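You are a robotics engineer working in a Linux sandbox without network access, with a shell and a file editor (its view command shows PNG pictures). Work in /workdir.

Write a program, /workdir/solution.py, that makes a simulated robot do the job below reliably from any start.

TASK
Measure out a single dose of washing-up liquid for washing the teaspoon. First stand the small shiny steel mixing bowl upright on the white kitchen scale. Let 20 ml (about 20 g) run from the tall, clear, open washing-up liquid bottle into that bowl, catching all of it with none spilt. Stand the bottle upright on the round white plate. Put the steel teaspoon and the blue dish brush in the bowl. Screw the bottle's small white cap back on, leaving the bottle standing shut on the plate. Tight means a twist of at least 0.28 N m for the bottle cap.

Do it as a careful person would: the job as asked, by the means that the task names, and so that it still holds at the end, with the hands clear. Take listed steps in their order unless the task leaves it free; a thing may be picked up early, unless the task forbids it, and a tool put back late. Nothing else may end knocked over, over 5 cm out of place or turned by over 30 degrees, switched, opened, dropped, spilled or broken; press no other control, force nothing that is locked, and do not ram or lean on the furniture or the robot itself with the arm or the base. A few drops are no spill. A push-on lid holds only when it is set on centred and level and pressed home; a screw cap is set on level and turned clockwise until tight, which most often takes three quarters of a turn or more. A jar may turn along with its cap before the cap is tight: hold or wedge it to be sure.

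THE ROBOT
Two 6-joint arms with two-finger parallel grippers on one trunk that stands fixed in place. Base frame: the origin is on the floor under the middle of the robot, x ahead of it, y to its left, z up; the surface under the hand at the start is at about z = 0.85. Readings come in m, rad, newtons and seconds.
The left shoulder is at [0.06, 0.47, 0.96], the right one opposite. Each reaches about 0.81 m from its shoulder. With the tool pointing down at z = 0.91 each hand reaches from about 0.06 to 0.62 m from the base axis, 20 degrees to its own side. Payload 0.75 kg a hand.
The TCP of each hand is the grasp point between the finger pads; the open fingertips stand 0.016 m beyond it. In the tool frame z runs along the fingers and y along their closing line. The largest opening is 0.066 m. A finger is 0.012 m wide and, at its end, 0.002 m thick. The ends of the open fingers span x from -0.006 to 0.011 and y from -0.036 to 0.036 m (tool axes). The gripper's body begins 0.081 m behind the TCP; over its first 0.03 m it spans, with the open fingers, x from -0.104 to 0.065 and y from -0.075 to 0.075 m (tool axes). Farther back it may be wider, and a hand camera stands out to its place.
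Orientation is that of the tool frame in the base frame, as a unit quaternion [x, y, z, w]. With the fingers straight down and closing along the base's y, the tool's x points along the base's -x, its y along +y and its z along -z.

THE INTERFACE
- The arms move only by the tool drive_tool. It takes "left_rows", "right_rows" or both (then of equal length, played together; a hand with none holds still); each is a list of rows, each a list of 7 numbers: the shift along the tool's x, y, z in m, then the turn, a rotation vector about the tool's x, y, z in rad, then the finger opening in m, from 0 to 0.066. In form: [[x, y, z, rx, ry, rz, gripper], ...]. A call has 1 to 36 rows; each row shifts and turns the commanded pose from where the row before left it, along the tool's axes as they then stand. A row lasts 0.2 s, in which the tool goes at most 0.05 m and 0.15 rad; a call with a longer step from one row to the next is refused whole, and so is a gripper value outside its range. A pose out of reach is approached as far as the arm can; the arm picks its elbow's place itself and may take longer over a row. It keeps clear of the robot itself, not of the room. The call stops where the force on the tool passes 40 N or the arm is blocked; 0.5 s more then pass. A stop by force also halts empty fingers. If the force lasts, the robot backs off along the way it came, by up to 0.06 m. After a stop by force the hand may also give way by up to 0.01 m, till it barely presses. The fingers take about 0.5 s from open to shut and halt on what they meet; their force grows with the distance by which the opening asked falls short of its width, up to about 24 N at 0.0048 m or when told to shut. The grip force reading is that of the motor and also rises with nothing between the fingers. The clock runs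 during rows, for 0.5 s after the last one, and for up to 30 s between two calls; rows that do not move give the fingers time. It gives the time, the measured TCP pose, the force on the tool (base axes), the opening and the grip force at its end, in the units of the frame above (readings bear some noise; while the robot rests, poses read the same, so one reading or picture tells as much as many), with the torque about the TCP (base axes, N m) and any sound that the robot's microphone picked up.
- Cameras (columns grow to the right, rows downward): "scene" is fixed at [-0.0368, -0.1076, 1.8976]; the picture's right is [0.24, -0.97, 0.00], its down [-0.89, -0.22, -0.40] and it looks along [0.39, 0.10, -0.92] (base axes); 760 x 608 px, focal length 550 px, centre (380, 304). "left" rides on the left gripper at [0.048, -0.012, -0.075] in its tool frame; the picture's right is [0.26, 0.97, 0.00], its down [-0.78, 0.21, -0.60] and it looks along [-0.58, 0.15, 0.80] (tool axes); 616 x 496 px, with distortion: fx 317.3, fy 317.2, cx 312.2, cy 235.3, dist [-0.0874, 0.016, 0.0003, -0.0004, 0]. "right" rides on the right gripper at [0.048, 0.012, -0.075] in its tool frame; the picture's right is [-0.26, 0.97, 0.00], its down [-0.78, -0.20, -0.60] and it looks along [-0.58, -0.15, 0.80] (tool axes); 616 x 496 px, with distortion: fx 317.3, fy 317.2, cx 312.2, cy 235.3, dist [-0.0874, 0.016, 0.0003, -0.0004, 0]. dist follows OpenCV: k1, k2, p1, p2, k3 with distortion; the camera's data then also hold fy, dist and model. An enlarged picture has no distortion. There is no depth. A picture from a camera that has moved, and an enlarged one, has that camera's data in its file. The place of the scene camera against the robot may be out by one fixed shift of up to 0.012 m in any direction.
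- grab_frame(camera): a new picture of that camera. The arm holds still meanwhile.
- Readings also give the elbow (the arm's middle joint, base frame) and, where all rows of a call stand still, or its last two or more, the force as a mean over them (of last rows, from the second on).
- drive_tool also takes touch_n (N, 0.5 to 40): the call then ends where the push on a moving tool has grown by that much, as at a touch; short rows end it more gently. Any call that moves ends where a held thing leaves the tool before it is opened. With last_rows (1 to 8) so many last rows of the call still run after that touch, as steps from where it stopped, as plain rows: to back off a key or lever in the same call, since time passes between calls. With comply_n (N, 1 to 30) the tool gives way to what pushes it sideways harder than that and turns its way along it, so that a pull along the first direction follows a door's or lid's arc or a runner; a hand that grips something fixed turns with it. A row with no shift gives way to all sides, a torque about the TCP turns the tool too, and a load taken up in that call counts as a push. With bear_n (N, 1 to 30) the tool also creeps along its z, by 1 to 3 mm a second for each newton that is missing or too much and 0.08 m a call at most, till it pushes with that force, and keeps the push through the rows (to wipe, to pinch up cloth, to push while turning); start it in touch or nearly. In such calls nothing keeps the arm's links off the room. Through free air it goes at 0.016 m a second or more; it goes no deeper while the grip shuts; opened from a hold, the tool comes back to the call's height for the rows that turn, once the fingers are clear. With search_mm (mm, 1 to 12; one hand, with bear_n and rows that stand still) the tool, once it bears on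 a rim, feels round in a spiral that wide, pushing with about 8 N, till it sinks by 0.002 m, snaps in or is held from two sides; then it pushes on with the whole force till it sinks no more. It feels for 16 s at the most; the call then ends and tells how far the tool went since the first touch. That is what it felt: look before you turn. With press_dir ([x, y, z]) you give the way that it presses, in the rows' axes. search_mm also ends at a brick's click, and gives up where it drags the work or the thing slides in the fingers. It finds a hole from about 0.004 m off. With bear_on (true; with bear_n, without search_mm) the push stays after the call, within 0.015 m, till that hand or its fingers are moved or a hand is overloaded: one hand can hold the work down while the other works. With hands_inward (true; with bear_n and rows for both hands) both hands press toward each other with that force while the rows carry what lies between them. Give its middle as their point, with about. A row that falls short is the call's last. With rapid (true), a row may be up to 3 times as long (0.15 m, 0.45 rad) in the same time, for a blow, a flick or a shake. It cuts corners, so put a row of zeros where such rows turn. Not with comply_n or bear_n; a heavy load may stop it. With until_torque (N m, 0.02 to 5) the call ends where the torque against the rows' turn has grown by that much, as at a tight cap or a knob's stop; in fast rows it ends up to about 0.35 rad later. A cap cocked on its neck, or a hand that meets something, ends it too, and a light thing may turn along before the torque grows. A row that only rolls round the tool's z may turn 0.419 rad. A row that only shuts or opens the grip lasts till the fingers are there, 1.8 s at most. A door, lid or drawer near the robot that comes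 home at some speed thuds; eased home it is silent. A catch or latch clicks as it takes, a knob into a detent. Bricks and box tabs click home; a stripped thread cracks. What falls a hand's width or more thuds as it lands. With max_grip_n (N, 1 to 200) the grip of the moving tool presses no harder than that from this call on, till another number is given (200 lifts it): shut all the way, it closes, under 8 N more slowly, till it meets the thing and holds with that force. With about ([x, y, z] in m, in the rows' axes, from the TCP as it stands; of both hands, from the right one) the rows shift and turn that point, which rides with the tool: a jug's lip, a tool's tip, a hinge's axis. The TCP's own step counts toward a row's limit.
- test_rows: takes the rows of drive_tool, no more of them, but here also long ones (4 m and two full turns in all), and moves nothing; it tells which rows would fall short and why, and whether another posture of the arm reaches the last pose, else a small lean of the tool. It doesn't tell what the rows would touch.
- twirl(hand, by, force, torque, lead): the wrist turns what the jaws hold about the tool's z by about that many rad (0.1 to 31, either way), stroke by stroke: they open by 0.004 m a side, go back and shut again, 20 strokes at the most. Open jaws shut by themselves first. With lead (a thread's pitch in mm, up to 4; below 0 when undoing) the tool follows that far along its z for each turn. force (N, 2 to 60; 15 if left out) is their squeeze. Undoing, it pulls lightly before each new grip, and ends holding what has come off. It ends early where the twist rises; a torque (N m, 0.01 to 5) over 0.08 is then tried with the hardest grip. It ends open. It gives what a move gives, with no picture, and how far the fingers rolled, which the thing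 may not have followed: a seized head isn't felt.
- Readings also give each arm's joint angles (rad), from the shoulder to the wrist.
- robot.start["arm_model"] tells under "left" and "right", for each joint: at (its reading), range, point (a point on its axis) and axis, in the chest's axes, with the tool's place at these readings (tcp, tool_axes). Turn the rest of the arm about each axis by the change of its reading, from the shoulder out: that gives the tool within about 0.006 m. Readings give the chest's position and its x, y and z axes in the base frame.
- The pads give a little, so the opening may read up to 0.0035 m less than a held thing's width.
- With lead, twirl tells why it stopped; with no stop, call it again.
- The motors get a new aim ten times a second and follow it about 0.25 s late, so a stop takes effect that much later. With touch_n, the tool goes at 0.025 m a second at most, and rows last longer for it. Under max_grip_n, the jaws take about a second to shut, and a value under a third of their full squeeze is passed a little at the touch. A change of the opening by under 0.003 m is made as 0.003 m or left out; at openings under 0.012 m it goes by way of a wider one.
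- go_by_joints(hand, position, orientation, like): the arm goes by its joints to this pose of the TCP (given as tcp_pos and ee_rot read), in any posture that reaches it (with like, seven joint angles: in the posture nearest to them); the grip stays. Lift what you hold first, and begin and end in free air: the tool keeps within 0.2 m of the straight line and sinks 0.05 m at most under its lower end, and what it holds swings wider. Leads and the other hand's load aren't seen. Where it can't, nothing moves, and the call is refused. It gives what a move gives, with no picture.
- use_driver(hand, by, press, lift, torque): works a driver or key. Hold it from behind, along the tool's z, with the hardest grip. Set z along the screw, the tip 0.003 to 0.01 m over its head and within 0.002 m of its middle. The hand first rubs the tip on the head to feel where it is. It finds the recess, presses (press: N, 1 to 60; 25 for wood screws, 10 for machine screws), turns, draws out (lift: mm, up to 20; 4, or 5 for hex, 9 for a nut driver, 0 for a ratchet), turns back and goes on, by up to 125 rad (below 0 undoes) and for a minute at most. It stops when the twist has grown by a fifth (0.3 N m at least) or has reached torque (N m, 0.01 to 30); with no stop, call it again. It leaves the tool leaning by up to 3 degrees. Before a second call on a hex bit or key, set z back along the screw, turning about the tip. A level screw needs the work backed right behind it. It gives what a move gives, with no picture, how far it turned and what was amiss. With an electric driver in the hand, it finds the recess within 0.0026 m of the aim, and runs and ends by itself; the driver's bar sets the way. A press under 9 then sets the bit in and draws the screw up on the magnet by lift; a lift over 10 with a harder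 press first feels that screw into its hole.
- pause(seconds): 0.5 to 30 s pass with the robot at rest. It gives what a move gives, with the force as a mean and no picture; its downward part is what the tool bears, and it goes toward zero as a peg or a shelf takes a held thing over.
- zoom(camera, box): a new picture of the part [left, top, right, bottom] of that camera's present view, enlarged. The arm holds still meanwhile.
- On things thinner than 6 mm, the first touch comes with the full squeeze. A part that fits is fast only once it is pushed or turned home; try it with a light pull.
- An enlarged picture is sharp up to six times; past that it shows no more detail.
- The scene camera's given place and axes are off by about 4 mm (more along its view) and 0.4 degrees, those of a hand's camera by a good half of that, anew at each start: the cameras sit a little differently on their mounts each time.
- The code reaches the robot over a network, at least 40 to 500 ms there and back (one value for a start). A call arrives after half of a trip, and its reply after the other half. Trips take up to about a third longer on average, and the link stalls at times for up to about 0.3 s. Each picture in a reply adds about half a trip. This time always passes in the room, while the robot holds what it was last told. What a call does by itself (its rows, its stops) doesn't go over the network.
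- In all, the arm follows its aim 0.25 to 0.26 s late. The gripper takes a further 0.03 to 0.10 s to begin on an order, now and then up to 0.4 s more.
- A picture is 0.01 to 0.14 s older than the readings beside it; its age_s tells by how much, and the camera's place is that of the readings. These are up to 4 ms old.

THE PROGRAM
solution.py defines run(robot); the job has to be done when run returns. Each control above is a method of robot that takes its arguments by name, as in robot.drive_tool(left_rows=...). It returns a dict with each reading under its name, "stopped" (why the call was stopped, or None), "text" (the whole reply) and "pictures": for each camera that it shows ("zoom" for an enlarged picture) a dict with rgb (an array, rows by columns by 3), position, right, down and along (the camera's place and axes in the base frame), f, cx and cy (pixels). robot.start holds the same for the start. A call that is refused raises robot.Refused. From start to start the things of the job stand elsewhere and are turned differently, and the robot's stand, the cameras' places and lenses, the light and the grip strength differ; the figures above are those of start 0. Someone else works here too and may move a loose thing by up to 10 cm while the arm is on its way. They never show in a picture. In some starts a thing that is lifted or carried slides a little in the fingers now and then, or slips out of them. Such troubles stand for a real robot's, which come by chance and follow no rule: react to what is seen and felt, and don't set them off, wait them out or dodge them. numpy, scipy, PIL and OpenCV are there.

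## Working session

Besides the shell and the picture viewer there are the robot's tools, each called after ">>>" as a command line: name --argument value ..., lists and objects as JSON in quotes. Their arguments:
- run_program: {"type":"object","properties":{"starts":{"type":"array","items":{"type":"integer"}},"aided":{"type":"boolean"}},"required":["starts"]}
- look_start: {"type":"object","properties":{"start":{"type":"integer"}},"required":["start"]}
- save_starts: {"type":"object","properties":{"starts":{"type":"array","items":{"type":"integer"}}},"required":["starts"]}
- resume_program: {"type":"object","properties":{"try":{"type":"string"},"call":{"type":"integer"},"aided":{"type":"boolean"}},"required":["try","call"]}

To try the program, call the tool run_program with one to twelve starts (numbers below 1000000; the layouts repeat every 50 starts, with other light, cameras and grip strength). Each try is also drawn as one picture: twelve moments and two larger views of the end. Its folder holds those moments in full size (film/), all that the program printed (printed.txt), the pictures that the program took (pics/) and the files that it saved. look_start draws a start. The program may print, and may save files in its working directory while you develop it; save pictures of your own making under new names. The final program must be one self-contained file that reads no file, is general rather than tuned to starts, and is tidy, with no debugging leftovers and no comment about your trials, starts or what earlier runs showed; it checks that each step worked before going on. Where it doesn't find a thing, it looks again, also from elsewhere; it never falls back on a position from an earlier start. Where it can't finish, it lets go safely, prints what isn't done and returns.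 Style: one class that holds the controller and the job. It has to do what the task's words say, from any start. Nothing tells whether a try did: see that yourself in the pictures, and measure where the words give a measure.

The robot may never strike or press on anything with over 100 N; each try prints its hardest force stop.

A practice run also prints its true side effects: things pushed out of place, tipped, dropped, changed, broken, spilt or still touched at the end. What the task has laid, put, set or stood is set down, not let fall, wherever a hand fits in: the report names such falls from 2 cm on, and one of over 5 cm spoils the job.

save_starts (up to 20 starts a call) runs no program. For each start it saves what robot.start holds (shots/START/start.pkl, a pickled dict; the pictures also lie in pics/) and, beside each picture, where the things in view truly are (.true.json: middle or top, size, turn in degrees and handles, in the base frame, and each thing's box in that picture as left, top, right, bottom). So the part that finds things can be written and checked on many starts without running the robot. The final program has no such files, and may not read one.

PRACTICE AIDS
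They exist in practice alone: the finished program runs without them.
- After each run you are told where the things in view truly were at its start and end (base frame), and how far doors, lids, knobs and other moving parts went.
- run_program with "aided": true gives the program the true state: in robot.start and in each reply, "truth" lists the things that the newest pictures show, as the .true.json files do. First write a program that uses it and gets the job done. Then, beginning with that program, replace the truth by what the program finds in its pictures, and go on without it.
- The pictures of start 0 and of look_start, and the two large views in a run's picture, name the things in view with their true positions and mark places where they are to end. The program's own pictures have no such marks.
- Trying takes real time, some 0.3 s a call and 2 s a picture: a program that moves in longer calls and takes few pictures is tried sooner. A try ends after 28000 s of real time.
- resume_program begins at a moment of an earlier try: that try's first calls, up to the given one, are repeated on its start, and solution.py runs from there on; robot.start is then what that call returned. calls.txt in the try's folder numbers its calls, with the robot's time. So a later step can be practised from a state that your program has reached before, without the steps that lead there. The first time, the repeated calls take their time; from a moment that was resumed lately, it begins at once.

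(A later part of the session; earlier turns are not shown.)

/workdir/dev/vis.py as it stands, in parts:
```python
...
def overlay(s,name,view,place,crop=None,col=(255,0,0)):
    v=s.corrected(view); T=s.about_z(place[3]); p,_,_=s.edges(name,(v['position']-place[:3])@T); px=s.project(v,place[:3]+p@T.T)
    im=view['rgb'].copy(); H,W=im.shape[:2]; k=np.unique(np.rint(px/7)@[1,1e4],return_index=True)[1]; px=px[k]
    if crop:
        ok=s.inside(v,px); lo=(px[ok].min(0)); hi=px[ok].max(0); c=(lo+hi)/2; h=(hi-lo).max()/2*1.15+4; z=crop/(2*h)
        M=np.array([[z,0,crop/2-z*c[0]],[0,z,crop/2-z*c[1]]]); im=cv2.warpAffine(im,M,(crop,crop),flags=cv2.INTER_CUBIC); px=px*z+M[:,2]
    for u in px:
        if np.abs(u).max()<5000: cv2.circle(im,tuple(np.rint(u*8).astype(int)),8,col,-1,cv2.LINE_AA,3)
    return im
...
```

```bash
cd /workdir && cat src/e_handling.py src/f_job.py src/z_run.py
```

```text
    # ------------------------------------------------------------------ taking and putting

    def tip_depth(self, axes, opening):
        """How far the lowest corner of the fingertips lies under the TCP."""
        corners = np.array([[x, side * (opening / 2 + 0.002), 0.016] for x in (-0.006, 0.011) for side in (-1, 1)])
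        return -(corners @ axes[2]).min()

    def approach(self, hand, name, plans, touch=(), suits=None):
        """Bring the hand to the start of the best plan for a thing, and make sure of the thing's place. Gives the plan's poses."""
        cameras = ("scene", hand) if name == "bottle" or hand in self.held else (hand, "scene")
        for _ in range(4):
            planned = self.known(name)
            q, poses = self.choose(hand, plans(planned), (name, "counter", *touch), suits)
            self.travel(hand, q)
            seen = self.find(name, cameras)
            turned = self.wrap(seen[3] - planned[3], PERIODS[name])
            if name == "bottle" and abs(turned) < 0.55:  # Its outline hardly shows so small a turn.
                turned = 0
            if self.apart(seen, planned) < 0.008 and abs(turned) < 0.12:
                self.note(name, np.r_[seen[:3], planned[3] + turned])
                if np.abs(self.joints(hand) - q).max() > 0.15:
                    self.travel(hand, q)
                turn = self.about_z(turned)
                return [(seen[:3] + turn @ (point - planned[:3]), turn @ axes) for point, axes in poses]
        raise RuntimeError(f"the {name} doesn't stay where it is seen")

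    def approach_open(self, hand, name, grips, opening=OPEN, suits=None):
        self.grip[hand] = opening
        return self.approach(hand, name, grips, suits=suits)

    def check_grip(self, hand, name):
        if not GAPS[name][0] < self.gap(hand) < GAPS[name][1]:
            raise RuntimeError(f"the {name} isn't held")

    def grasp(self, hand, name):
        self.fingers(hand, 0)
        self.check_grip(hand, name)

    def lift(self, hand, name, height):
        """Shut the fingers on a thing and raise it. The bottle tapers, so they close if it slides down."""
        self.taken_at[name] = point, axes = self.pose(hand)
        self.grasp(hand, name)
        place, balls, gap = self.found[name], np.array(BALLS[name]), self.gap(hand)
        self.held[hand] = name, axes.T @ (place[:3] - point), axes.T @ self.about_z(place[3])
        self.load[hand] = np.c_[(self.spot(place, balls[:, :3]) - point) @ axes, balls[:, 3]]
        del self.obstacles[name]
        self.move(hand, (point + height * UP, axes), free=False)
        self.check_grip(hand, name)
        if name == "bottle" and self.gap(hand) < gap - 0.00065:
            raise RuntimeError("the bottle has slid in the fingers")

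    def holding_at(self, hand, point, yaw):
        """The tool's pose that has the held thing standing at a point, turned by yaw."""
        _, offset, turn = self.held[hand]
        axes = self.about_z(yaw) @ turn.T
        return point - axes @ offset, axes

    def part_with(self, hand):
        """Stop counting the held thing as part of the hand, and note where it is left."""
        name, offset, turn = self.held.pop(hand)
        point, axes = self.pose(hand)
        point, self.load[hand] = point + axes @ offset, np.zeros((0, 4))
        self.note(name, np.r_[point[:2], self.floor(name, point), self.bearing(axes @ turn[:, 0])])

    def let_go(self, hand, wider, *shifts):
        """Open the fingers wider and take the hand away by the first of the shifts that is free, or else by the freest."""
        if hand in self.held:
            self.part_with(hand)
        self.fingers(hand, self.gap(hand) + wider)
        point, axes = self.pose(hand)
        paths = [path for path in (self.trace(hand, [(point + shift, axes)], step=0.012) for shift in shifts) if path]
        rooms = [self.clearances(hand, path, [*self.found, "counter"]).clip(None, 0.01).mean() for path in paths]
        if paths:
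            self.follow(hand, paths[np.argmax(rooms - 0.001 * np.arange(len(paths)))], free=False)

    def put_back(self, hand):
        """Set the held thing down where it was taken. It may hang lower in the fingers than it did."""
        point, axes = self.taken_at[self.holds(hand)]
        options = [(-10 * above, [(point + above * UP, axes), (point, axes)]) for above in (0.075, 0.05)]
        q, ((over, _), _) = self.choose(hand, options, ["counter"])
        self.travel(hand, q)
        self.lower(hand, point, axes, over[2] - point[2], 0.004)

    def clear(self, hand):
        """After a mishap: put back or let go of what a hand holds, and take the hand away."""
        if hand in self.held:
            self.fingers(hand, 0)
            if self.gap(hand) > 0.001:
                self.put_back(hand)
        if self.grip[hand] == 0 or self.clearance(hand, [self.joints(hand)]) < 0.02:
            back = -self.pose(hand)[1][:, 2]
            self.let_go(hand, 0.03, 0.085 * back, 0.045 * back, 0.06 * UP, 0.02 * UP)
        self.grip[hand] = OPEN
        self.park(hand)

    # ------------------------------------------------------------------ the steps of the job

    def survey(self):
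        """Find the things and calibrate the cameras and the arms."""
        for hand in HANDS:
            self.park(hand)
        scale = self.find("scale")
        self.obstacles["rest"] = [(*self.spot(scale, [x, y, 0])[:2], radius, COUNTER + height) for x, y, radius, height in TAKEN]
        for name in ("bowl", "plate", "bottle"):
            self.find(name)
        self.draw_map()
        for hand in HANDS:
            self.calibrate(hand)
            self.park(hand)
        for name in ("scale", "bowl", "plate", "bottle", "brush", "spoon", "cap"):
            with contextlib.suppress(RuntimeError):
                self.find(name)

    def bowl_on_scale(self):
        return self.apart(self.find("bowl"), self.found["scale"]) < 0.035

    def stand_bowl(self):
        """Take the bowl by its rim and stand it on the scale, unless it stands there."""
        def grips(bowl):
            toward = self.bearing(SHOULDER["left"] - bowl[:3])
            carried = self.about_z(self.bearing(SHOULDER["left"] - scale[:3]) - toward)
            for swing, lean, roll in itertools.product(np.arange(-60, 61, 15) * DEG, np.arange(-30, 31, 10) * DEG, (-90 * DEG, 90 * DEG)):
                axes = self.tool(toward + swing + np.pi, 78 * DEG, roll) @ self.about_y(lean)
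                rim = 0.099 * self.heading(toward + swing) + 0.09 * UP
                stretch = np.linalg.norm(scale[:3] + 0.05 * UP + carried @ (rim - HAND * axes[:, 2]) - SHOULDER["left"])
                yield (0.3 * abs(swing) + 0.5 * abs(lean) + 20 * max(stretch - 0.57, 0),
                       [(bowl[:3] + rim - 0.06 * axes[:, 2], axes), (bowl[:3] + rim, axes)])

        def settings():
            for aside, yaw in itertools.product((0, 0.008, 0.016), np.arange(-60, 61, 10) * DEG):
                point, axes = self.holding_at("left", self.spot(scale, [0, aside, PAN_HEIGHT]), self.found["bowl"][3] + yaw)
                yield 25 * aside + 0.2 * abs(yaw), [(point + 0.035 * UP, axes), (point, axes)]

        if self.bowl_on_scale():
            return
        scale = self.find("scale")
        self.move("left", *self.approach_open("left", "bowl", grips, 0.05), within=0.002)
        self.lift("left", "bowl", 0.055)
        over, (point, axes) = self.choose("left", settings(), ["scale"], from_here=True)[1]
        self.move("left", over, step=0.015)
        self.check_grip("left", "bowl")
        self.lower("left", point, axes, 0.018, 0.001)
        self.let_go("left", 0.035, -0.06 * axes[:, 2])
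        self.park("left")
        if not self.bowl_on_scale():
            raise RuntimeError("the bowl isn't on the scale")

    def approach_bowl(self, hand, plans, touch=()):
        poses = self.approach(hand, "bowl", plans, touch)
        if self.found["bowl"][2] == COUNTER:
            raise RuntimeError("the bowl has left the scale")
        return poses

    def work_place(self):
        """The nearest place for the plate at which the left hand reaches the bottle and the right one its neck."""
        plate, scale = self.found["plate"][:3], self.found["scale"]
        places = plate + np.array([[x, y, 0] for x in np.arange(-0.2, 0.051, 0.005) for y in np.arange(-0.1, 0.3, 0.005)])
        left, right = (np.linalg.norm((places - SHOULDER[hand])[:, :2], axis=1) for hand in HANDS)
        faults = (left - 0.785).clip(0) + (right - 0.4).clip(0) + (scale[0] + FRONT_EDGE + 0.05 - places[:, 0]).clip(0)
        for name in set(self.found) & set(self.obstacles) - {"plate"}:
            if self.apart(self.found[name], plate) > 0.06:
                posts = np.array(self.obstacles[name])
                room = (np.linalg.norm(places[:, None, :2] - posts[:, :2], axis=2) - posts[:, 2]).min(1)
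                faults += 2 * (PLATE_RADIUS + 0.01 - room).clip(0)
        return places[np.argmin(np.linalg.norm(places - plate, axis=1) + 10 * faults)]

    def slide_plate(self, target):
        """Push the plate, with the bottle on it, to a place with the two fingertips of the right hand."""
        def pushes(plate):
            toward = self.bearing(target - plate[:3])
            for pitch, roll in itertools.product((90, 82, 75, 68, 60, 52), (0, np.pi)):
                axes = self.tool(toward, pitch * DEG, roll)
                behind = (0.006 + self.tip_depth(axes, OPEN)) * UP - (0.102 + 0.01 * np.cos(pitch * DEG)) * self.heading(toward)
                start = plate[:3] + behind - 0.015 * self.heading(toward)
                yield 0.02 * (90 - pitch), [(start + 0.05 * UP, axes), (start, axes), (plate[:3] + behind, axes)]

        *way_down, (point, axes) = self.approach_open("right", "plate", pushes)
        way = target - self.found["plate"][:3]
        if self.plate_home is None:
            self.plate_home = self.found["plate"][:3]
        self.move("right", *way_down, within=0.003)
        self.move("right", (point + way, axes), step=0.005, free=False)
        for name in ("plate", "bottle") if self.found["bottle"][2] > COUNTER else ("plate",):
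            self.note(name, self.found[name] + [*way, 0])
        back = -0.02 * self.heading(self.bearing(way))
        self.move("right", (point + way + back, axes), (point + way + back + 0.05 * UP, axes))
        self.park("right")

    def drag_plate(self, target):
        """Draw the empty plate to a place with the two fingertips of the right hand in its well."""
        def grips(plate):
            toward = self.bearing(target - plate[:3])
            point = plate[:3] + 0.04 * self.heading(toward) + (PLATE_FLOOR + 0.018) * UP
            for roll in (0, np.pi):
                axes = self.tool(toward, np.pi / 2, roll)
                yield 0, [(point + 0.058 * UP, axes), (point, axes)]

        _, (point, axes) = self.approach_open("right", "plate", grips)
        way = target - self.found["plate"][:3]
        if self.plate_home is None:
            self.plate_home = self.found["plate"][:3]
        self.lower("right", point, axes, 0.012, 0.01)
        way += 0.012 * self.heading(self.bearing(way))
        self.move("right", (point - 0.008 * UP, axes), (point - 0.008 * UP + way, axes), step=0.005, free=False)
        self.note("plate", np.r_[target, 0])
        self.move("right", (point + 0.06 * UP + way, axes), free=False)
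        self.park("right")

    def bring_plate_near(self):
        """Slide the plate to where both hands reach a bottle on it, if it stands too far off."""
        for _ in range(3):
            if self.apart(self.find("plate"), self.work_place()) < 0.016:
                break
            (self.slide_plate if self.found["bottle"][2] > COUNTER else self.drag_plate)(self.work_place())

    def return_plate(self):
        """Slide the plate back to where it stood."""
        for _ in range(3):
            if self.plate_home is None or self.apart(self.find("plate"), self.plate_home) < 0.025:
                return
            self.find("bottle")
            self.slide_plate(self.plate_home)
        raise RuntimeError("the plate isn't back in its place")

    def cap_grips(self, cap, pitches=(90,)):
        toward = self.bearing(cap[:3] - SHOULDER["right"])
        for pitch, swing in itertools.product(pitches, np.array([0, -20, 20, -45, 45, -90, 90]) * DEG):
            axes = self.tool(toward + swing, pitch * DEG)
            point = cap[:3] + (0.005 + self.tip_depth(axes, 0.033)) * UP
            point -= (point[2] - cap[2] - 0.014) * np.tan((90 - pitch) * DEG) * self.heading(toward + swing)
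            yield 0.02 * (90 - pitch) + 0.2 * abs(swing), [(point + 0.055 * UP, axes), (point, axes)]

    def handy(self, point):
        """Whether the right hand can take the cap from above at a point while the bottle stands on the plate."""
        plate, shoulder = self.found["plate"][:3], SHOULDER["right"]
        swing = self.wrap(self.bearing(point - shoulder) - self.bearing(plate - shoulder))
        return 0.3 < self.apart(point, shoulder) < 0.54 and swing < -0.33 and self.apart(point, plate) > 0.145

    def lay_cap_ready(self):
        """Move the cap to the nearest handy place."""
        def settings():
            cap, scale = self.found["cap"], self.found["scale"]
            for x, y in itertools.product(np.arange(FRONT_EDGE + 0.06, FREE_DEPTH, 0.02), np.arange(-0.85, -0.25, 0.02)):
                target = self.spot(scale, [x, y, 0])
                if self.handy(target) and all(self.apart(target, post) > post[2] + 0.08 for post in self.obstacles["rest"]):
                    swing = self.bearing(target - SHOULDER["right"]) - self.bearing(cap[:3] - SHOULDER["right"])
                    point, axes = self.holding_at("right", target, cap[3] + swing)
                    yield 5 * self.apart(target, cap), [(point + 0.05 * UP, axes), (point, axes)]

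        self.move("right", *self.approach_open("right", "cap", lambda cap: self.cap_grips(cap, (90, 80, 70, 60, 50))), within=0.0015)
        self.lift("right", "cap", 0.05)
        over, (point, axes) = self.choose("right", settings(), ["counter"], from_here=True)[1]
        self.move("right", over, step=0.02)
        self.check_grip("right", "cap")
        self.lower("right", point, axes, 0.014, 0.003)
        self.let_go("right", 0.035, 0.055 * UP)
        self.find("cap", ("right", "scene"))
        self.park("right")

    def prepare(self):
        """Make room for the work with two hands before the bottle stands in the way."""
        self.bring_plate_near()
        if not self.handy(self.known("cap")[:3]):
            self.lay_cap_ready()

    @staticmethod
    def wrist_up(q):
        """Whether the wrist is bent the way that leaves its roll free for pouring."""
        return q[4] < 0

    def body_grips(self, bottle):
        for azimuth, height in itertools.product(bottle[3] + np.array([0, np.pi]), (0.15, 0.165)):
            axes = self.tool(azimuth, 0)
< truncated lines 275-316 >
....grab("left")

    def pour(self, view, tilt):
        """Dip the tilted bottle again and again, as far as gives a few grams each time, until the scale shows the dose."""
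        level, weight = self.joints("right")[5] + tilt, self.weigh(view)
        tilt, running = tilt + 12 * DEG, False
        while weight < self.empty_weight + DOSE and tilt < 117 * DEG:
            self.check_grip("right", "bottle")
            dip, rest = (np.r_[self.joints("right")[:5], level - angle] for angle in (tilt, tilt - 7 * DEG))
            self.follow("right", self.sweep(self.joints("right"), dip, 0.09) + [dip] * 2 + [rest] * 4, free=False)
            gained = self.weigh(view, None if running else weight) - weight
            if gained < -5:
                raise RuntimeError("the bowl has left the scale")
            weight += gained
            flow = max(gained, 0) + (3 if gained > 0 and not running else 0)
            wanted = np.clip((self.empty_weight + DOSE - weight) / 2.2, 1, 3.5)
            tilt += DEG * (0.6 * (wanted ** 0.67 - flow ** 0.67) + 0.04 * gained)
            running |= gained > 0

    def dose(self):
        """Tip the bottle over the bowl while the left hand's camera reads the scale."""
        def pourings(bowl):
            length = BOTTLE_HEIGHT - self.held["right"][1][0]
            for azimuth in np.arange(-10, 61, 5) * DEG:
                point = bowl[:3] - (length + 0.025) * self.heading(azimuth + np.pi / 2) + 0.185 * UP
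                poses = [(point + 0.01 * UP, self.tool(azimuth, 0))] + [(point, self.tool(azimuth, 0, -tilt * DEG)) for tilt in (70, 118)]
                yield abs(azimuth - 15 * DEG), poses

        self.stand_bowl()
        self.take_bottle()
        upright, tipped, _ = self.approach_bowl("right", pourings)
        view = self.watch_scale()
        if self.empty_weight is None:
            self.empty_weight = self.weigh(view)
        self.move("right", tipped, step=0.02, within=0.003)
        try:
            self.pour(view, 70 * DEG)
        finally:
            self.move("right", tipped, step=0.02, free=False)
            self.ask("pause", seconds=1.5)
            self.move("right", upright, step=0.02, free=False)
        weight = self.weigh(view)
        self.park("left")
        if weight < self.empty_weight + DOSE - 1:
            raise RuntimeError(f"only {weight - self.empty_weight} g ran from the bottle")
        self.weight = weight

    def bottle_on_plate(self):
        return self.apart(self.find("plate"), self.find("bottle")) < 0.03

    def stand_bottle(self):
        """Stand the bottle in the middle of the plate, its length toward the left arm as far as that goes."""
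        def settings(plate):
            wanted = self.bearing(plate[:3] - SHOULDER["left"])
            for yaw in np.arange(-180, 180, 5) * DEG:
                point, axes = self.holding_at("right", plate[:3] + PLATE_FLOOR * UP, yaw)
                yield 2 * abs(self.wrap(yaw - wanted, np.pi)), [(point + 0.065 * UP, axes), (point, axes)]

        if "right" not in self.held:
            if self.bottle_on_plate():
                return
            self.take_bottle()
        _, (point, axes) = self.approach("right", "plate", settings)
        self.check_grip("right", "bottle")
        self.lower("right", point, axes, 0.038, 0.016)
        self.let_go("right", OPEN, -0.085 * axes[:, 2], 0.17 * UP)
        self.park("right")
        if not self.bottle_on_plate():
            raise RuntimeError("the bottle isn't on the plate")

    def layings(self, bowl):
        """Ways to lay what the left hand holds in the bowl; the deeper it lies, the better."""
        _, offset, turn = self.held["left"]
        balls, count = self.gripper("left"), len(self.load["left"])
        draws = np.random.default_rng(0).uniform([-np.pi, -0.3, -1, -0.08, -0.03], [np.pi, 0.8, 1, 0.04, 0.03], (40000, 5))
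        axes = Rotation.from_euler("ZYX", draws[:, :3]).as_matrix() @ turn.T
        points = Rotation.from_euler("z", draws[:, :1]).apply(np.c_[draws[:, 3:], 0 * draws[:, 0]]) - axes @ offset
        middles = points[:, None] + balls[:, :3] @ axes.transpose(0, 2, 1)
        across, wall = np.linalg.norm(middles[..., :2], axis=2), np.linspace(0, 0.15, 300)
        needs, gaps = [], np.abs(wall[:, None] - wall)
        for k, radius in enumerate(balls[:, 3] + np.where(np.arange(len(balls)) < count + 2, 0.006, 0.009)):
            rests = (np.interp(wall, *BOWL_INSIDE) + np.sqrt((radius ** 2 - gaps ** 2).clip(0))) * (gaps < radius)
            needs.append(np.interp(across[:, k], wall, rests.max(1)) - middles[:, k, 2])
        points[:, 2] += np.max(needs, axis=0)
        costs = 60 * (2 * np.max(needs, axis=0) - np.max(needs[:count], axis=0) + middles[:, :count, 2].mean(1))
        points += bowl[:3]
        good = (across[:, count - 1] < 0.09) & ((across[:, :count] < BOWL_RADIUS) | (middles[:, :count, 0] > 0.02)).all(1)
        good &= np.linalg.norm(points + 0.05 * UP - HAND * axes[:, :, 2] - SHOULDER["left"], axis=1) < 0.615
        for k in np.nonzero(good)[0]:
            back = 0.05 * UP - 0.03 * self.heading(self.bearing(bowl[:3] - SHOULDER["left"]))
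            yield costs[k], [(points[k] + back + 0.03 * UP, axes[k]), (points[k] + 0.015 * UP, axes[k]), (points[k], axes[k])]

    def bowl_has_gained(self):
        """Whether the scale shows that something has come into the bowl since it was last read."""
        before, self.weight = self.weight, self.weigh(self.watch_scale())
        self.park("left")
        return self.weight > before + 4

    def put_in_bowl(self, name, along, above, slant, opening):
        """Take the spoon or the brush by its handle and lay it in the bowl."""
        def grips(thing):
            for end, lean, cant, inward in itertools.product((0, np.pi), np.arange(-30, 31, 10) * DEG, np.arange(-24, 25, 6) * DEG, (0, 0.014, 0.028)):
                axes = self.tool(thing[3] + end, np.pi / 2 - lean) @ self.turn([cant, 0, 0])
                tips = self.spot(thing, [along + inward, 0, 0.008])
                point = self.at_height(tips - 0.008 * axes[:, 2] - 0.002 * axes[:, 0], COUNTER + above + self.tip_depth(axes, opening))
                cost = abs(lean * np.cos(end) - slant) + 4 * abs(cant) + 1.5 * (end == 0) + 90 * inward
                yield cost, [(point + 0.055 * UP, axes), (point, axes)]

        if self.weight is None:
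            raise RuntimeError("the dose has to come first")
        if name in self.taken_at:
            self.stand_bowl()
            if self.bowl_has_gained():
                return
        self.find(name)
        ready, (point, axes) = self.approach_open("left", name, grips)
        self.grip["left"] = opening
        self.move("left", ready, (point + 0.014 * UP, axes))
        self.lower("left", point, axes, 0.012, 0.012 if above == 0 else 0.001)
        self.lift("left", name, 0.06)
        poses = self.approach_bowl("left", self.layings, ["scale", "spoon"])
        self.check_grip("left", name)
        self.move("left", *poses[:2], step=0.01, within=0.003)
        self.move("left", poses[2], step=0.005, free=False)
        self.check_grip("left", name)
        balls = self.body("left", self.joints("left"))[:len(self.load["left"])]
        self.part_with("left")
        self.obstacles[name] = np.c_[balls[:, :2], balls[:, 3] + 0.03, balls[:, 2] + balls[:, 3] + 0.01]
        self.fingers("left", self.gap("left") + 0.016)
        self.move("left", *poses[1::-1], free=False)
        if not self.bowl_has_gained():
            raise RuntimeError(f"the {name} isn't in the bowl")

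    def put_spoon_in(self):
        self.put_in_bowl("spoon", along=-0.04, above=0, slant=30 * DEG, opening=0.025)

    def put_brush_in(self):
        self.put_in_bowl("brush", along=-0.01, above=0.007, slant=-20 * DEG, opening=0.045)

    def face_bottle(self):
        """Have the bottle's length point to the left arm."""
        for turns_left in (2, 1, 0):
            bottle = self.find("bottle")
            wanted = self.bearing(bottle[:3] - SHOULDER["left"])
            if not turns_left or abs(self.wrap(bottle[3] - wanted, np.pi)) < 24 * DEG:
                return
            self.turn_bottle(wanted)

    def steady_bottle(self):
        """Hold the standing bottle with the left hand, and bear on it a little, or the arm would creep up with it."""
        def grips(bottle):
            toward = self.bearing(bottle[:3] - SHOULDER["left"])
            askew = self.wrap(bottle[3] - toward, np.pi)
            for share, short in itertools.product((1, 0.75, 0.5, 0.25), (0, 0.005, 0.01, 0.015)):
                axes = self.tool(toward + share * askew, 0)
                point = bottle[:3] + 0.125 * UP - short * axes[:, 2]
                yield 3 * (1 - share) * abs(askew) + 30 * short, [(point - 0.085 * axes[:, 2], axes), (point, axes)]

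        self.move("left", *self.approach_open("left", "bottle", grips, suits=lambda q: abs(q[3]) < 1.7), step=0.008, within=0.0015)
        self.grasp("left", "bottle")
        point, axes = self.pose("left")
        self.move("left", (point - 0.004 * UP, axes), free=False)

    def top_of_bottle(self):
        """Roughly where the mouth of the held bottle is. The bottle leans as it is shifted, so its top moves most."""
        standing = self.found["bottle"]
        fit, held = self.locate("bottle", self.cameras["scene"], standing)
        return standing[:3] + BOTTLE_HEIGHT * UP + (1.35 * (held - standing)[:3] if fit + EXPECTED > CERTAIN["bottle"] else 0)

    def over_neck(self):
        """The axes of the right tool at the start of a stroke."""
        return self.tool(self.bearing(self.found["bottle"][:3] - SHOULDER["right"]), np.pi / 2, -2.85)

    def set_cap_on(self):
        """Fetch the cap and let it down over the neck."""
        mouth, axes = self.top_of_bottle(), self.over_neck()
        self.move("right", *self.approach_open("right", "cap", self.cap_grips), within=0.001)
        self.lift("right", "cap", 0.05)
        beside = mouth + 0.018 * UP - axes @ (self.held["right"][1] + [0.03, 0, 0])
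        self.travel("right", self.choose("right", [(0, [(beside, axes)])], ["bottle"])[0])
        for _ in range(3):
            self.check_grip("right", "cap")
            self.held["right"] = "cap", self.find_held_cap(), axes.T
            mouth = self.find_mouth(mouth, axes)
            point = self.holding_at("right", mouth, 0)[0]
            self.move("right", (point + 0.014 * UP, axes), step=0.01)
            borne = self.lower("right", point, axes, 0.006, CAP_DEPTH + 0.013, within=0.001)
            if self.pose("right")[0][2] > point[2] - 0.6 * CAP_DEPTH:
                self.roll("right", 0, bear_n=8, search_mm=6)
            if borne and abs(point[2] - CAP_DEPTH - self.pose("right")[0][2]) < 0.4 * CAP_DEPTH:
                return self.part_with("right")
            self.move("right", (point + 0.018 * UP, axes), step=0.006, free=False)
        raise RuntimeError("the cap doesn't go over the neck")

    def regrip_cap(self):
        """Take the cap on the neck in the middle of the fingers, with the wrist rolled back, and bear on it a little."""
        point, axes = self.found["cap"][:3] + 0.019 * UP, self.over_neck()
        if self.grip["right"] == 0:
            self.fall_in_step("right")
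            self.fingers("right", self.gap("right") + 0.016)
            self.follow("right", self.sweep(self.joints("right"), np.r_[self.joints("right")[:5], -2.85], 0.14))
        else:
            self.travel("right", self.choose("right", [(0, [(point + 0.045 * UP, axes), (point, axes)])], ["bottle", "cap"])[0])
        self.move("right", (point, axes), within=0.001)
        self.grasp("right", "cap")
        self.move("right", (point - 0.006 * UP, axes), free=False)

    def tighten_cap(self):
        """Turn the cap clockwise, stroke by stroke, until the twist is well past tight or the fingers slip on it."""
        readings, twists = [], np.zeros(1)
        for _ in range(3):
            self.regrip_cap()
            while self.joints("right")[5] < 2.7:
                self.roll("right", 0.07 if twists[-1] > 0.08 else 0.2)
                self.check_grip("right", "cap")
                readings.append(self.reading["right_ft_torque"][2])
                twists = readings - np.median(readings[:9])
                if twists[-1] > TIGHT + 0.2 or (twists.max() > TIGHT + 0.02 and twists.argmax() < len(twists) - 4):
                    return
        raise RuntimeError("the cap doesn't get tight")

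    def shut_bottle(self):
        """Screw the cap on with the right hand while the left one keeps the bottle from turning."""
        if not (self.cap_tight and self.cap_on()):
            self.stand_bottle()
            self.bring_plate_near()
            if not self.cap_on() and not self.can("right", self.cap_grips(self.known("cap")), ["cap", "counter"]):
                self.lay_cap_ready()
            self.face_bottle()
            self.steady_bottle()
            if not self.cap_on() or self.find("cap")[2] == COUNTER:
                self.set_cap_on()
            self.tighten_cap()
            self.cap_tight, sideways = True, 0.05 * self.pose("right")[1][:, 0]
            self.let_go("right", OPEN, 0.045 * UP, 0.02 * UP + sideways, 0.02 * UP - sideways)
            self.park("right")
            self.let_go("left", OPEN, -0.085 * self.pose("left")[1][:, 2])
            self.park("left")
        if not self.bottle_on_plate() or self.find("cap")[2] == COUNTER:
            raise RuntimeError("the bottle doesn't stand shut on the plate")

    # ------------------------------------------------------------------ the whole job

    def attempt(self, step):
        """Try a step up to four times, clearing the hands after each mishap. Gives the last mishap, or None."""
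        for _ in range(4):
            try:
                return step()
            except (RuntimeError, self.robot.Refused) as trouble:
                mishap = str(trouble)
            for hand in 2 * HANDS[::-1]:
                with contextlib.suppress(RuntimeError, self.robot.Refused):
                    self.clear(hand)
        return mishap

    def do(self):
        """Do the steps in their order, and print those that couldn't be done."""
        mishap = self.attempt(self.survey)
        if mishap:
            print(f"Nothing is done: {mishap}.")
            return
        for step, words in ((self.stand_bowl, "stand the bowl on the scale"), (self.prepare, None),
                            (self.dose, "dose the liquid"), (self.stand_bottle, "stand the bottle on the plate"),
                            (self.put_spoon_in, "put the spoon in the bowl"), (self.put_brush_in, "put the brush in the bowl"),
                            (self.shut_bottle, "screw the cap on"), (self.return_plate, "slide the plate back")):
            mishap = self.attempt(step)
            if mishap and words:
                print(f"Not done: {words}, as {mishap}.")


def run(robot):
    Job(robot).do()
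```

```bash
cd /workdir && sed -i 's/p,_,_=s.edges/p,_=s.edges/' dev/vis.py && sed -n 172,222p src/f_job.py && cat dev/hooks.py dev/rv.py dev/vis.py && cat tmp/w6.py tmp/w8.py
```

```text
    @staticmethod
    def wrist_up(q):
        """Whether the wrist is bent the way that leaves its roll free for pouring."""
        return q[4] < 0

    def body_grips(self, bottle):
        for azimuth, height in itertools.product(bottle[3] + np.array([0, np.pi]), (0.15, 0.165)):
            axes = self.tool(azimuth, 0)
            point = bottle[:3] + height * UP + 0.004 * axes[:, 2]
            yield 20 * (height - 0.15), [(point - 0.095 * axes[:, 2], axes), (point, axes), (point + 0.06 * UP, axes)]

    def turn_bottle(self, yaw):
        """Turn the standing bottle toward having its length along yaw. Its neck is oval and falls in line with the fingers."""
        def grips(bottle):
            neck, angle = bottle[:3] + (BOTTLE_HEIGHT - 0.009) * UP, self.wrap(yaw - bottle[3], np.pi)
            for end, askew, short, pitch in itertools.product((0, np.pi), *np.radians([(0, 20, 40, 55), (0, 10, 25, 45), (0, 10, 20, 30)])):
                first, last = (self.tool(bottle[3] + end + np.sign(angle) * turn, pitch) for turn in (askew, abs(angle) - short))
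                if askew <= abs(angle) - short > 0.2:
                    yield (0.6 * askew + 3 * short + pitch,
                           [(neck - 0.07 * first[:, 2], first), (neck, first), (neck, last), (neck - 0.07 * last[:, 2], last)])

        ready, first, last, clear = self.approach_open("right", "bottle", grips, suits=self.wrist_up)
        self.move("right", ready, first, within=0.003)
        self.grasp("right", "neck")
        self.move("right", last, step=0.006, free=False)
        self.note("bottle", np.r_[self.found["bottle"][:3], self.bearing(last[1][:, 2])])
        self.let_go("right", OPEN, clear[0] - last[0])
        self.park("right")

    def take_bottle(self):
        """Take the bottle across its narrow side, having turned it first if that can't be reached."""
        for _ in range(3):
            bottle = self.find("bottle")
            if self.can("right", self.body_grips(bottle), ["bottle"], self.wrist_up):
                break
            self.turn_bottle(self.bearing(bottle[:3] - SHOULDER["right"]))
        self.move("right", *self.approach_open("right", "bottle", self.body_grips, suits=self.wrist_up)[:2], within=0.002)
        self.lift("right", "bottle", 0.06)

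    def watch_scale(self):
        """Point the left hand's camera at the display."""
        def stations():
            for side in (38, 25, 50, 10):
                toward = self.found["scale"][3] - side * DEG
                point = self.spot(self.found["scale"], DISPLAY) - 0.164 * self.heading(toward) + 0.16 * UP
                yield 0.01 * abs(side - 38), [(point, self.tool(toward, 80 * DEG))]

        self.grip["left"] = OPEN
        self.travel("left", self.choose("left", stations())[0])
        return self.grab("left")



import pickle, time, os, json, traceback
np.set_printoptions(precision=4, suppress=True, linewidth=220)
NAMES={'scale':'kitchen scale pan','plate':'side plate','bowl':'steel mixing bowl','bottle':'washing-up liquid bottle','cap':'bottle cap','spoon':'teaspoon','brush':'dish brush'}
class Dev(Job):
    def __init__(s, robot, state=None):
        s.lf=open('log.txt','w'); s.nv=0; s.truth={}; s.now={}; s.t0=time.time(); s.ncall=0; s.notes=[]; s.skip=0; s.nstep=0
        if state:
            s.robot=robot; s.reading=dict(robot.start); s.__dict__.update(pickle.load(open('/workdir/runs/'+state+'.pkl','rb'))); s.skip=s.nstep; s.nstep=0; s.notes=[]
        else: super().__init__(robot); s.note_truth(robot.start)
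    def log(s,*a):
        print('[%d %.1f r%.0f]'%(s.ncall,s.reading['time_s'],time.time()-s.t0),*a,file=s.lf); s.lf.flush()
    def note_truth(s,o):
        t=o.get('truth') or []
        if isinstance(t,dict): t=t.get('things',[])
        s.now={a['name']:a for a in t}; s.truth.update(s.now)
    def ask(s,control,**k):
        try: o=super().ask(control,**k)
        except s.robot.Refused as e: s.ncall+=1; s.log('REFUSED',control,str(e)[:300]); raise
        s.ncall+=1
        if control in('grab_frame','zoom'): s.note_truth(o)
        extra={a:b for a,b in k.items() if not a.endswith('rows') and a not in('position','orientation','like','box','camera')}
        if o.get('stopped'): s.notes.append('stop@%d'%s.ncall)
        if o.get('stopped') or (extra and control not in('go_by_joints','pause')): s.log('   call',control,extra,'stopped:',str(o.get('stopped'))[:100],'|',' ; '.join(l for l in o['text'].split('\n') if not l.startswith(('left','right','time_s','chest','truth','stopped')))[:300])
        for l in o['text'].split('\n'):
            if 'sound' in l.lower() or 'heard' in l.lower() or 'microphone' in l.lower(): s.log('SOUND',l[:200])
        return o
    def view(s,camera,picture):
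        v=super().view(camera,picture); s.nv+=1; v['n']=s.nv; v['file']='v%03d_%s.pkl'%(s.ncall,camera); s.lastfile=v['file']
        if picture is (s.robot.start.get('pictures') or {}).get(camera): return v
        pickle.dump(dict(view=v,errors=s.errors.copy(),truth=s.now,all=dict(s.truth),found=dict(s.found),obstacles=dict(s.obstacles),held=dict(s.held),load=dict(s.load),grip=dict(s.grip),reading={k:a for k,a in s.reading.items() if k not in('pictures','arm_model','text','truth')}),open(v['file'],'wb'))
        return v
    def state(s,h,aim=None):
        p,R=s.pose(h); L=s.reading
        e='' if aim is None else 'err %s %s'%(((p-aim[0])*1e3).round(1),(s.turn_vector(R@aim[1].T)/DEG).round(1))
        return '%s p %s %s q %s F %s T %s gap %.4f %.0f'%(h[0],p,e,s.joints(h).round(2),L[h+'_wrist_force'],L[h+'_ft_torque'],L[h+'_finger_gap'],L[h+'_grasp_force'])
    def drive(s,h,path,*a,**k):
        r=super().drive(h,path,*a,**k); s.log('  drive',len(path),s.state(h,s.forward(h,path[-1]))); return r
    def choose(s,h,options,*a,**k):
        t=time.time(); options=list(options)
        try: q,poses=super().choose(h,options,*a,**k)
        except RuntimeError: s.log('  choose NONE of',len(options),'%.1fs'%(time.time()-t)); raise
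        s.log('  choose cost %.2f best %.2f'%(next(c for c,p in options if p is poses),min(c for c,p in options)),len(options),'q',q.round(2),'room %.3f'%s.clearance(h,s.trace(h,poses,q) or [q],a[0] if a else ()),'%.1fs'%(time.time()-t)); return q,poses
    def fingers(s,h,o):
        super().fingers(h,o); s.log('  fingers',round(o,4),s.state(h))
    def learn_from(s,v):
        t=time.time(); r=super().learn_from(v); e=s.errors; k=6+12*HANDS.index(v['camera'])
        s.log('learn',v['camera'],r,[(len(a[1]),round(float(np.abs(s.mark_misses(a,e)).mean()),2)) for a in s.sightings[-4:]] if r else '','scene',(e[:3]/DEG).round(2),(e[3:6]*1e3).round(1),'zeros',(e[k:k+6]/DEG).round(2),'mount',(e[k+6:k+9]/DEG).round(2),(e[k+9:k+12]*1e3).round(1),'%.1fs'%(time.time()-t)); return r
    def off(s,name,p):
        t=s.now.get(NAMES[name])
        if not t: return ''
        c=t.get('centre') or t['top']
        return 'off %s %s'%(((p[:2]-c[:2])*1e3).round(1),'%.1f'%(s.wrap(p[3]-t['yaw']*DEG,PERIODS[name])/DEG) if len(p)>3 and name in('bottle','spoon','brush') else '')
    def locate(s,name,view,near):
        t=time.time(); f,p=super().locate(name,view,near)
        s.log('LOCATE',name,view['camera'],'fit %.2f'%f,'OK' if f>CERTAIN[name] else 'ok' if f+EXPECTED>CERTAIN[name] else 'LOW',p,'moved %.1f'%(s.apart(p,near)*1e3),s.off(name,p),s.lastfile,'%.1fs'%(time.time()-t)); return f,p
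    def search(s,name,camera):
        s.log('SEARCH',name,camera)
        if s.nstep>1: s.notes.append('search:%s/%s'%(name,camera))
        return super().search(name,camera)
    def tell(s,*names):
        s.log('   TRUTH',[(n,[s.truth.get(NAMES[n],{}).get(k) for k in('centre','yaw','tilt')],NAMES[n] in s.now) for n in names])
    def find_mouth(s,rough,axes):
        m=super().find_mouth(rough,axes); s.log('MOUTH rough',rough,'standing',s.found['bottle'],'found',m,s.off('bottle',m),s.lastfile); s.tell('bottle','cap'); return m
    def find_held_cap(s):
        o=super().find_held_cap(); p,R=s.pose('right'); s.log('HELDCAP',o,'planned',s.held['right'][1],s.off('cap',p+R@o),s.lastfile); return o
    def weigh(s,view,last=None):
        w=super().weigh(view,last); s.log('WEIGH',w,'q6 %.2f'%(s.joints('right')[5]/DEG)); return w
    def roll(s,h,a,**k):
        super().roll(h,a,**k); s.log('ROLL %.2f'%a,'q6 %.2f'%s.joints(h)[5],'Tz %.2f left %.2f'%(s.reading['right_ft_torque'][2],s.reading['left_ft_torque'][2]),'p',s.pose(h)[0],'gap %.4f'%s.gap(h))
        if k: s.notes.append('spiral')
    def regrip_cap(s):
        s.log('REGRIP'); super().regrip_cap()
    def clear(s,h):
        try: super().clear(h)
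        except Exception as e: s.log('CLEAR FAILED',h,traceback.format_exc()); s.notes.append('clearfail'); raise
    def attempt(s,step):
        s.nstep+=1
        if s.nstep<=s.skip: return None
        def logged():
            s.log('==== STEP',step.__name__)
            try: return step()
            except Exception as e:
                s.log('MISHAP',step.__name__,traceback.format_exc()); s.notes.append('%s@%d:%s'%(step.__name__,s.ncall,str(e)[:50])); raise
        r=super().attempt(logged)
        d={k:v for k,v in s.__dict__.items() if k not in('robot','lf','reading','t0')}
        pickle.dump(d,open('state_%s.pkl'%step.__name__,'wb')); s.log('SAVED',step.__name__,'at call',s.ncall)
        return r
    def do(s):
        try: super().do()
        finally: print('g',s.weight,s.empty_weight,' '.join(s.notes)[:400]); s.log('END',s.notes)
"""views saved by the Dev hooks"""
from dev.vis import *
import re
def state(f):
    D=P(f)
    if 'j' not in _JJ: _JJ['j']=job(0)
    s=_JJ['j']; s.errors=D['errors']; s.found=dict(D['found']); s.obstacles=dict(D['obstacles']); s.reading=dict(s.reading,**D['reading']); s.held=dict(D['held']); s.load=dict(D['load']); s.grip=dict(D['grip']); s.D=D
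    return s,D['view']
_JJ={}
def nums(t): return np.array([float(x) for x in t.split()])
def mouths(pat):
    for d in sorted(glob.glob('/workdir/runs/'+pat)):
        log=open(d+'/log.txt').read()
        caps=re.findall(r'HELDCAP \[([^\]]*)\] planned \[([^\]]*)\].* (v\d+_right.pkl)',log)
        for m,c in zip(re.finditer(r'MOUTH rough \[([^\]]*)\] standing \[([^\]]*)\] found \[([^\]]*)\].* v(\d+)_right',log),caps):
            n=int(m.group(4))
            yield dict(d=d,name=os.path.basename(d),rough=nums(m.group(1)),standing=nums(m.group(2)),found=nums(m.group(3)),files=[d+'/v%03d_right.pkl'%k for k in(n-4,n)],cap=nums(c[0]),planned=nums(c[1]),capfile=d+'/'+c[2])
from dev.cases import *
def overlay(s,name,view,place,crop=None,col=(255,0,0)):
    v=s.corrected(view); T=s.about_z(place[3]); p,_=s.edges(name,(v['position']-place[:3])@T); px=s.project(v,place[:3]+p@T.T)
    im=view['rgb'].copy(); H,W=im.shape[:2]; k=np.unique(np.rint(px/7)@[1,1e4],return_index=True)[1]; px=px[k]
    if crop:
        ok=s.inside(v,px); lo=(px[ok].min(0)); hi=px[ok].max(0); c=(lo+hi)/2; h=(hi-lo).max()/2*1.15+4; z=crop/(2*h)
        M=np.array([[z,0,crop/2-z*c[0]],[0,z,crop/2-z*c[1]]]); im=cv2.warpAffine(im,M,(crop,crop),flags=cv2.INTER_CUBIC); px=px*z+M[:,2]
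    for u in px:
        if np.abs(u).max()<5000: cv2.circle(im,tuple(np.rint(u*8).astype(int)),8,col,-1,cv2.LINE_AA,3)
    return im
def refit(s,name,view,near,reach=0.015,swing=0.3,grains=(0.0015,0.0006),expected=None):
    for g in grains:
        ev=s.edge_view(view,name,near[:3]+FRAMES[name][0]*UP,g)
        f,near=s.match(name,ev,near,reach,swing,g*0.8,expected); reach=g*1.5; swing=1.5*g/max(FRAMES[name][2],1e-3)
    return f,near
from dev.rv import *
NAMES={'scale':'kitchen scale pan','plate':'side plate','bowl':'steel mixing bowl','bottle':'washing-up liquid bottle','spoon':'teaspoon','brush':'dish brush'}
def prep(i):
    s=job(i); T={t['name']:t for t in truth(i)}; W={}
    for n,m in NAMES.items():
        if m in T: t=T[m]; W[n]=np.r_[(t.get('centre') or t['top'])[:2],COUNTER,0 if n in('scale','plate','bowl') else t['yaw']*DEG]
    for n in ('scale','plate','bowl','bottle'): s.note(n,W[n])
    return s,W
def one(i):
    s,W=prep(i); name='spoon'; view=s.cameras['scene']
    if name not in W: return '%d none'%i
    edges = s.edge_view(view, name, np.array([0.48, view["position"][1], COUNTER + FRAMES[name][0]]), GRAINS[name]); edges["edges"][..., 2] = 1
    tiles = itertools.product(np.arange(0.28, 0.7, 0.13), np.arange(-0.69, 0.5, 0.13))
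    L=sorted([s.match(name, edges, np.array([x, y, COUNTER, 0]), 0.065, np.pi, 1.5 * GRAINS[name]) for x, y in tiles],key=lambda m:-m[0])
    ok=[s.apart(p,W[name])<0.025 and abs(s.wrap(p[3]-W[name][3]))<0.3 for f,p in L]
    tf=s.match(name,edges,W[name],0.018,0.1,0.003)[0]
    return '%d rank %s true %.2f false %s'%(i,ok.index(True) if any(ok) else 'X',tf,' '.join('%.2f(%.2f,%.2f)'%(f,p[0]-W['scale'][0],p[1]-W['scale'][1]) for (f,p),o in list(zip(L,ok))[:4] if not o))
if __name__=='__main__':
    from multiprocessing import Pool
    with Pool(2) as p:
        for r in p.imap(one,list(range(40))+list(range(50,90))):
            if 'rank 0' not in r: print(r)
from dev.rv import *
NAMES={'scale':'kitchen scale pan','plate':'side plate','bowl':'steel mixing bowl','bottle':'washing-up liquid bottle','cap':'bottle cap','spoon':'teaspoon','brush':'dish brush'}
def one(d):
    R=[]; seen=set(); L=open(d+'/log.txt').read().split('\n'); insearch=False
    for l in L:
        if 'SEARCH' in l: insearch=True; continue
        m=re.search(r'LOCATE (\w+) (\w+) fit ([-\d.]+) \w+ \[([^\]]*)\] moved ([\d.]+) (?:off \[([^\]]*)\])?.* (v\d+_\w+.pkl)',l)
        if not m:
            insearch=False; continue
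        n,cam,fit,p,mv,o,f=m.groups(); p=nums(p); key=(n,cam,fit,round(p[0],2),round(p[1],2))
        if key in seen or float(fit)<0.3: continue
        seen.add(key); s,v=state(d+'/'+f); t=s.D['truth'].get(NAMES[n]) or s.D['all'].get(NAMES[n])
        if n=='cap':
            b=s.D['all'].get(NAMES['bottle']); sc=s.D['all'][NAMES['scale']]['top']; c=[t['centre']] if t else []; c+=[b['centre'],[sc[0],sc[1]-0.3]]; dist=min(s.apart(p,x) for x in c)
        elif t is None: continue
        else: dist=s.apart(p,t.get('centre') or t['top'])
        lab=1 if dist<0.022 else 0 if dist>0.05 else -1
        g=0.0005 if n=='spoon' else 0.0006
        ev=s.edge_view(v,n,p[:3]+FRAMES[n][0]*UP,g); R.append((d[-11:]+'/'+f,n,cam,lab,insearch,[float(s.fits(n,dict(ev,doubt=x),p,np.zeros((1,2)))[0]) for x in(0.15,0.5,1)]))
    return R
if __name__=='__main__':
    from multiprocessing import Pool
    with Pool(2) as p: R=sum(p.map(one,sorted(glob.glob('runs/02[123]*'))),[])
    pickle.dump(R,open('tmp/w8.pkl','wb'))
    for n in NAMES:
      for k in range(3):
        T=np.sort([r[5][k] for r in R if r[1]==n and r[3]==1 and (r[2]=='scene' or r[4])]); F=np.sort([r[5][k] for r in R if r[1]==n and r[3]==0 and r[4]])[::-1]
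        print(n,k,len(T),T[:8].round(2),'p10 %.2f med %.2f'%(np.percentile(T,10),np.median(T)),'| false',len(F),F[:6].round(2))
```

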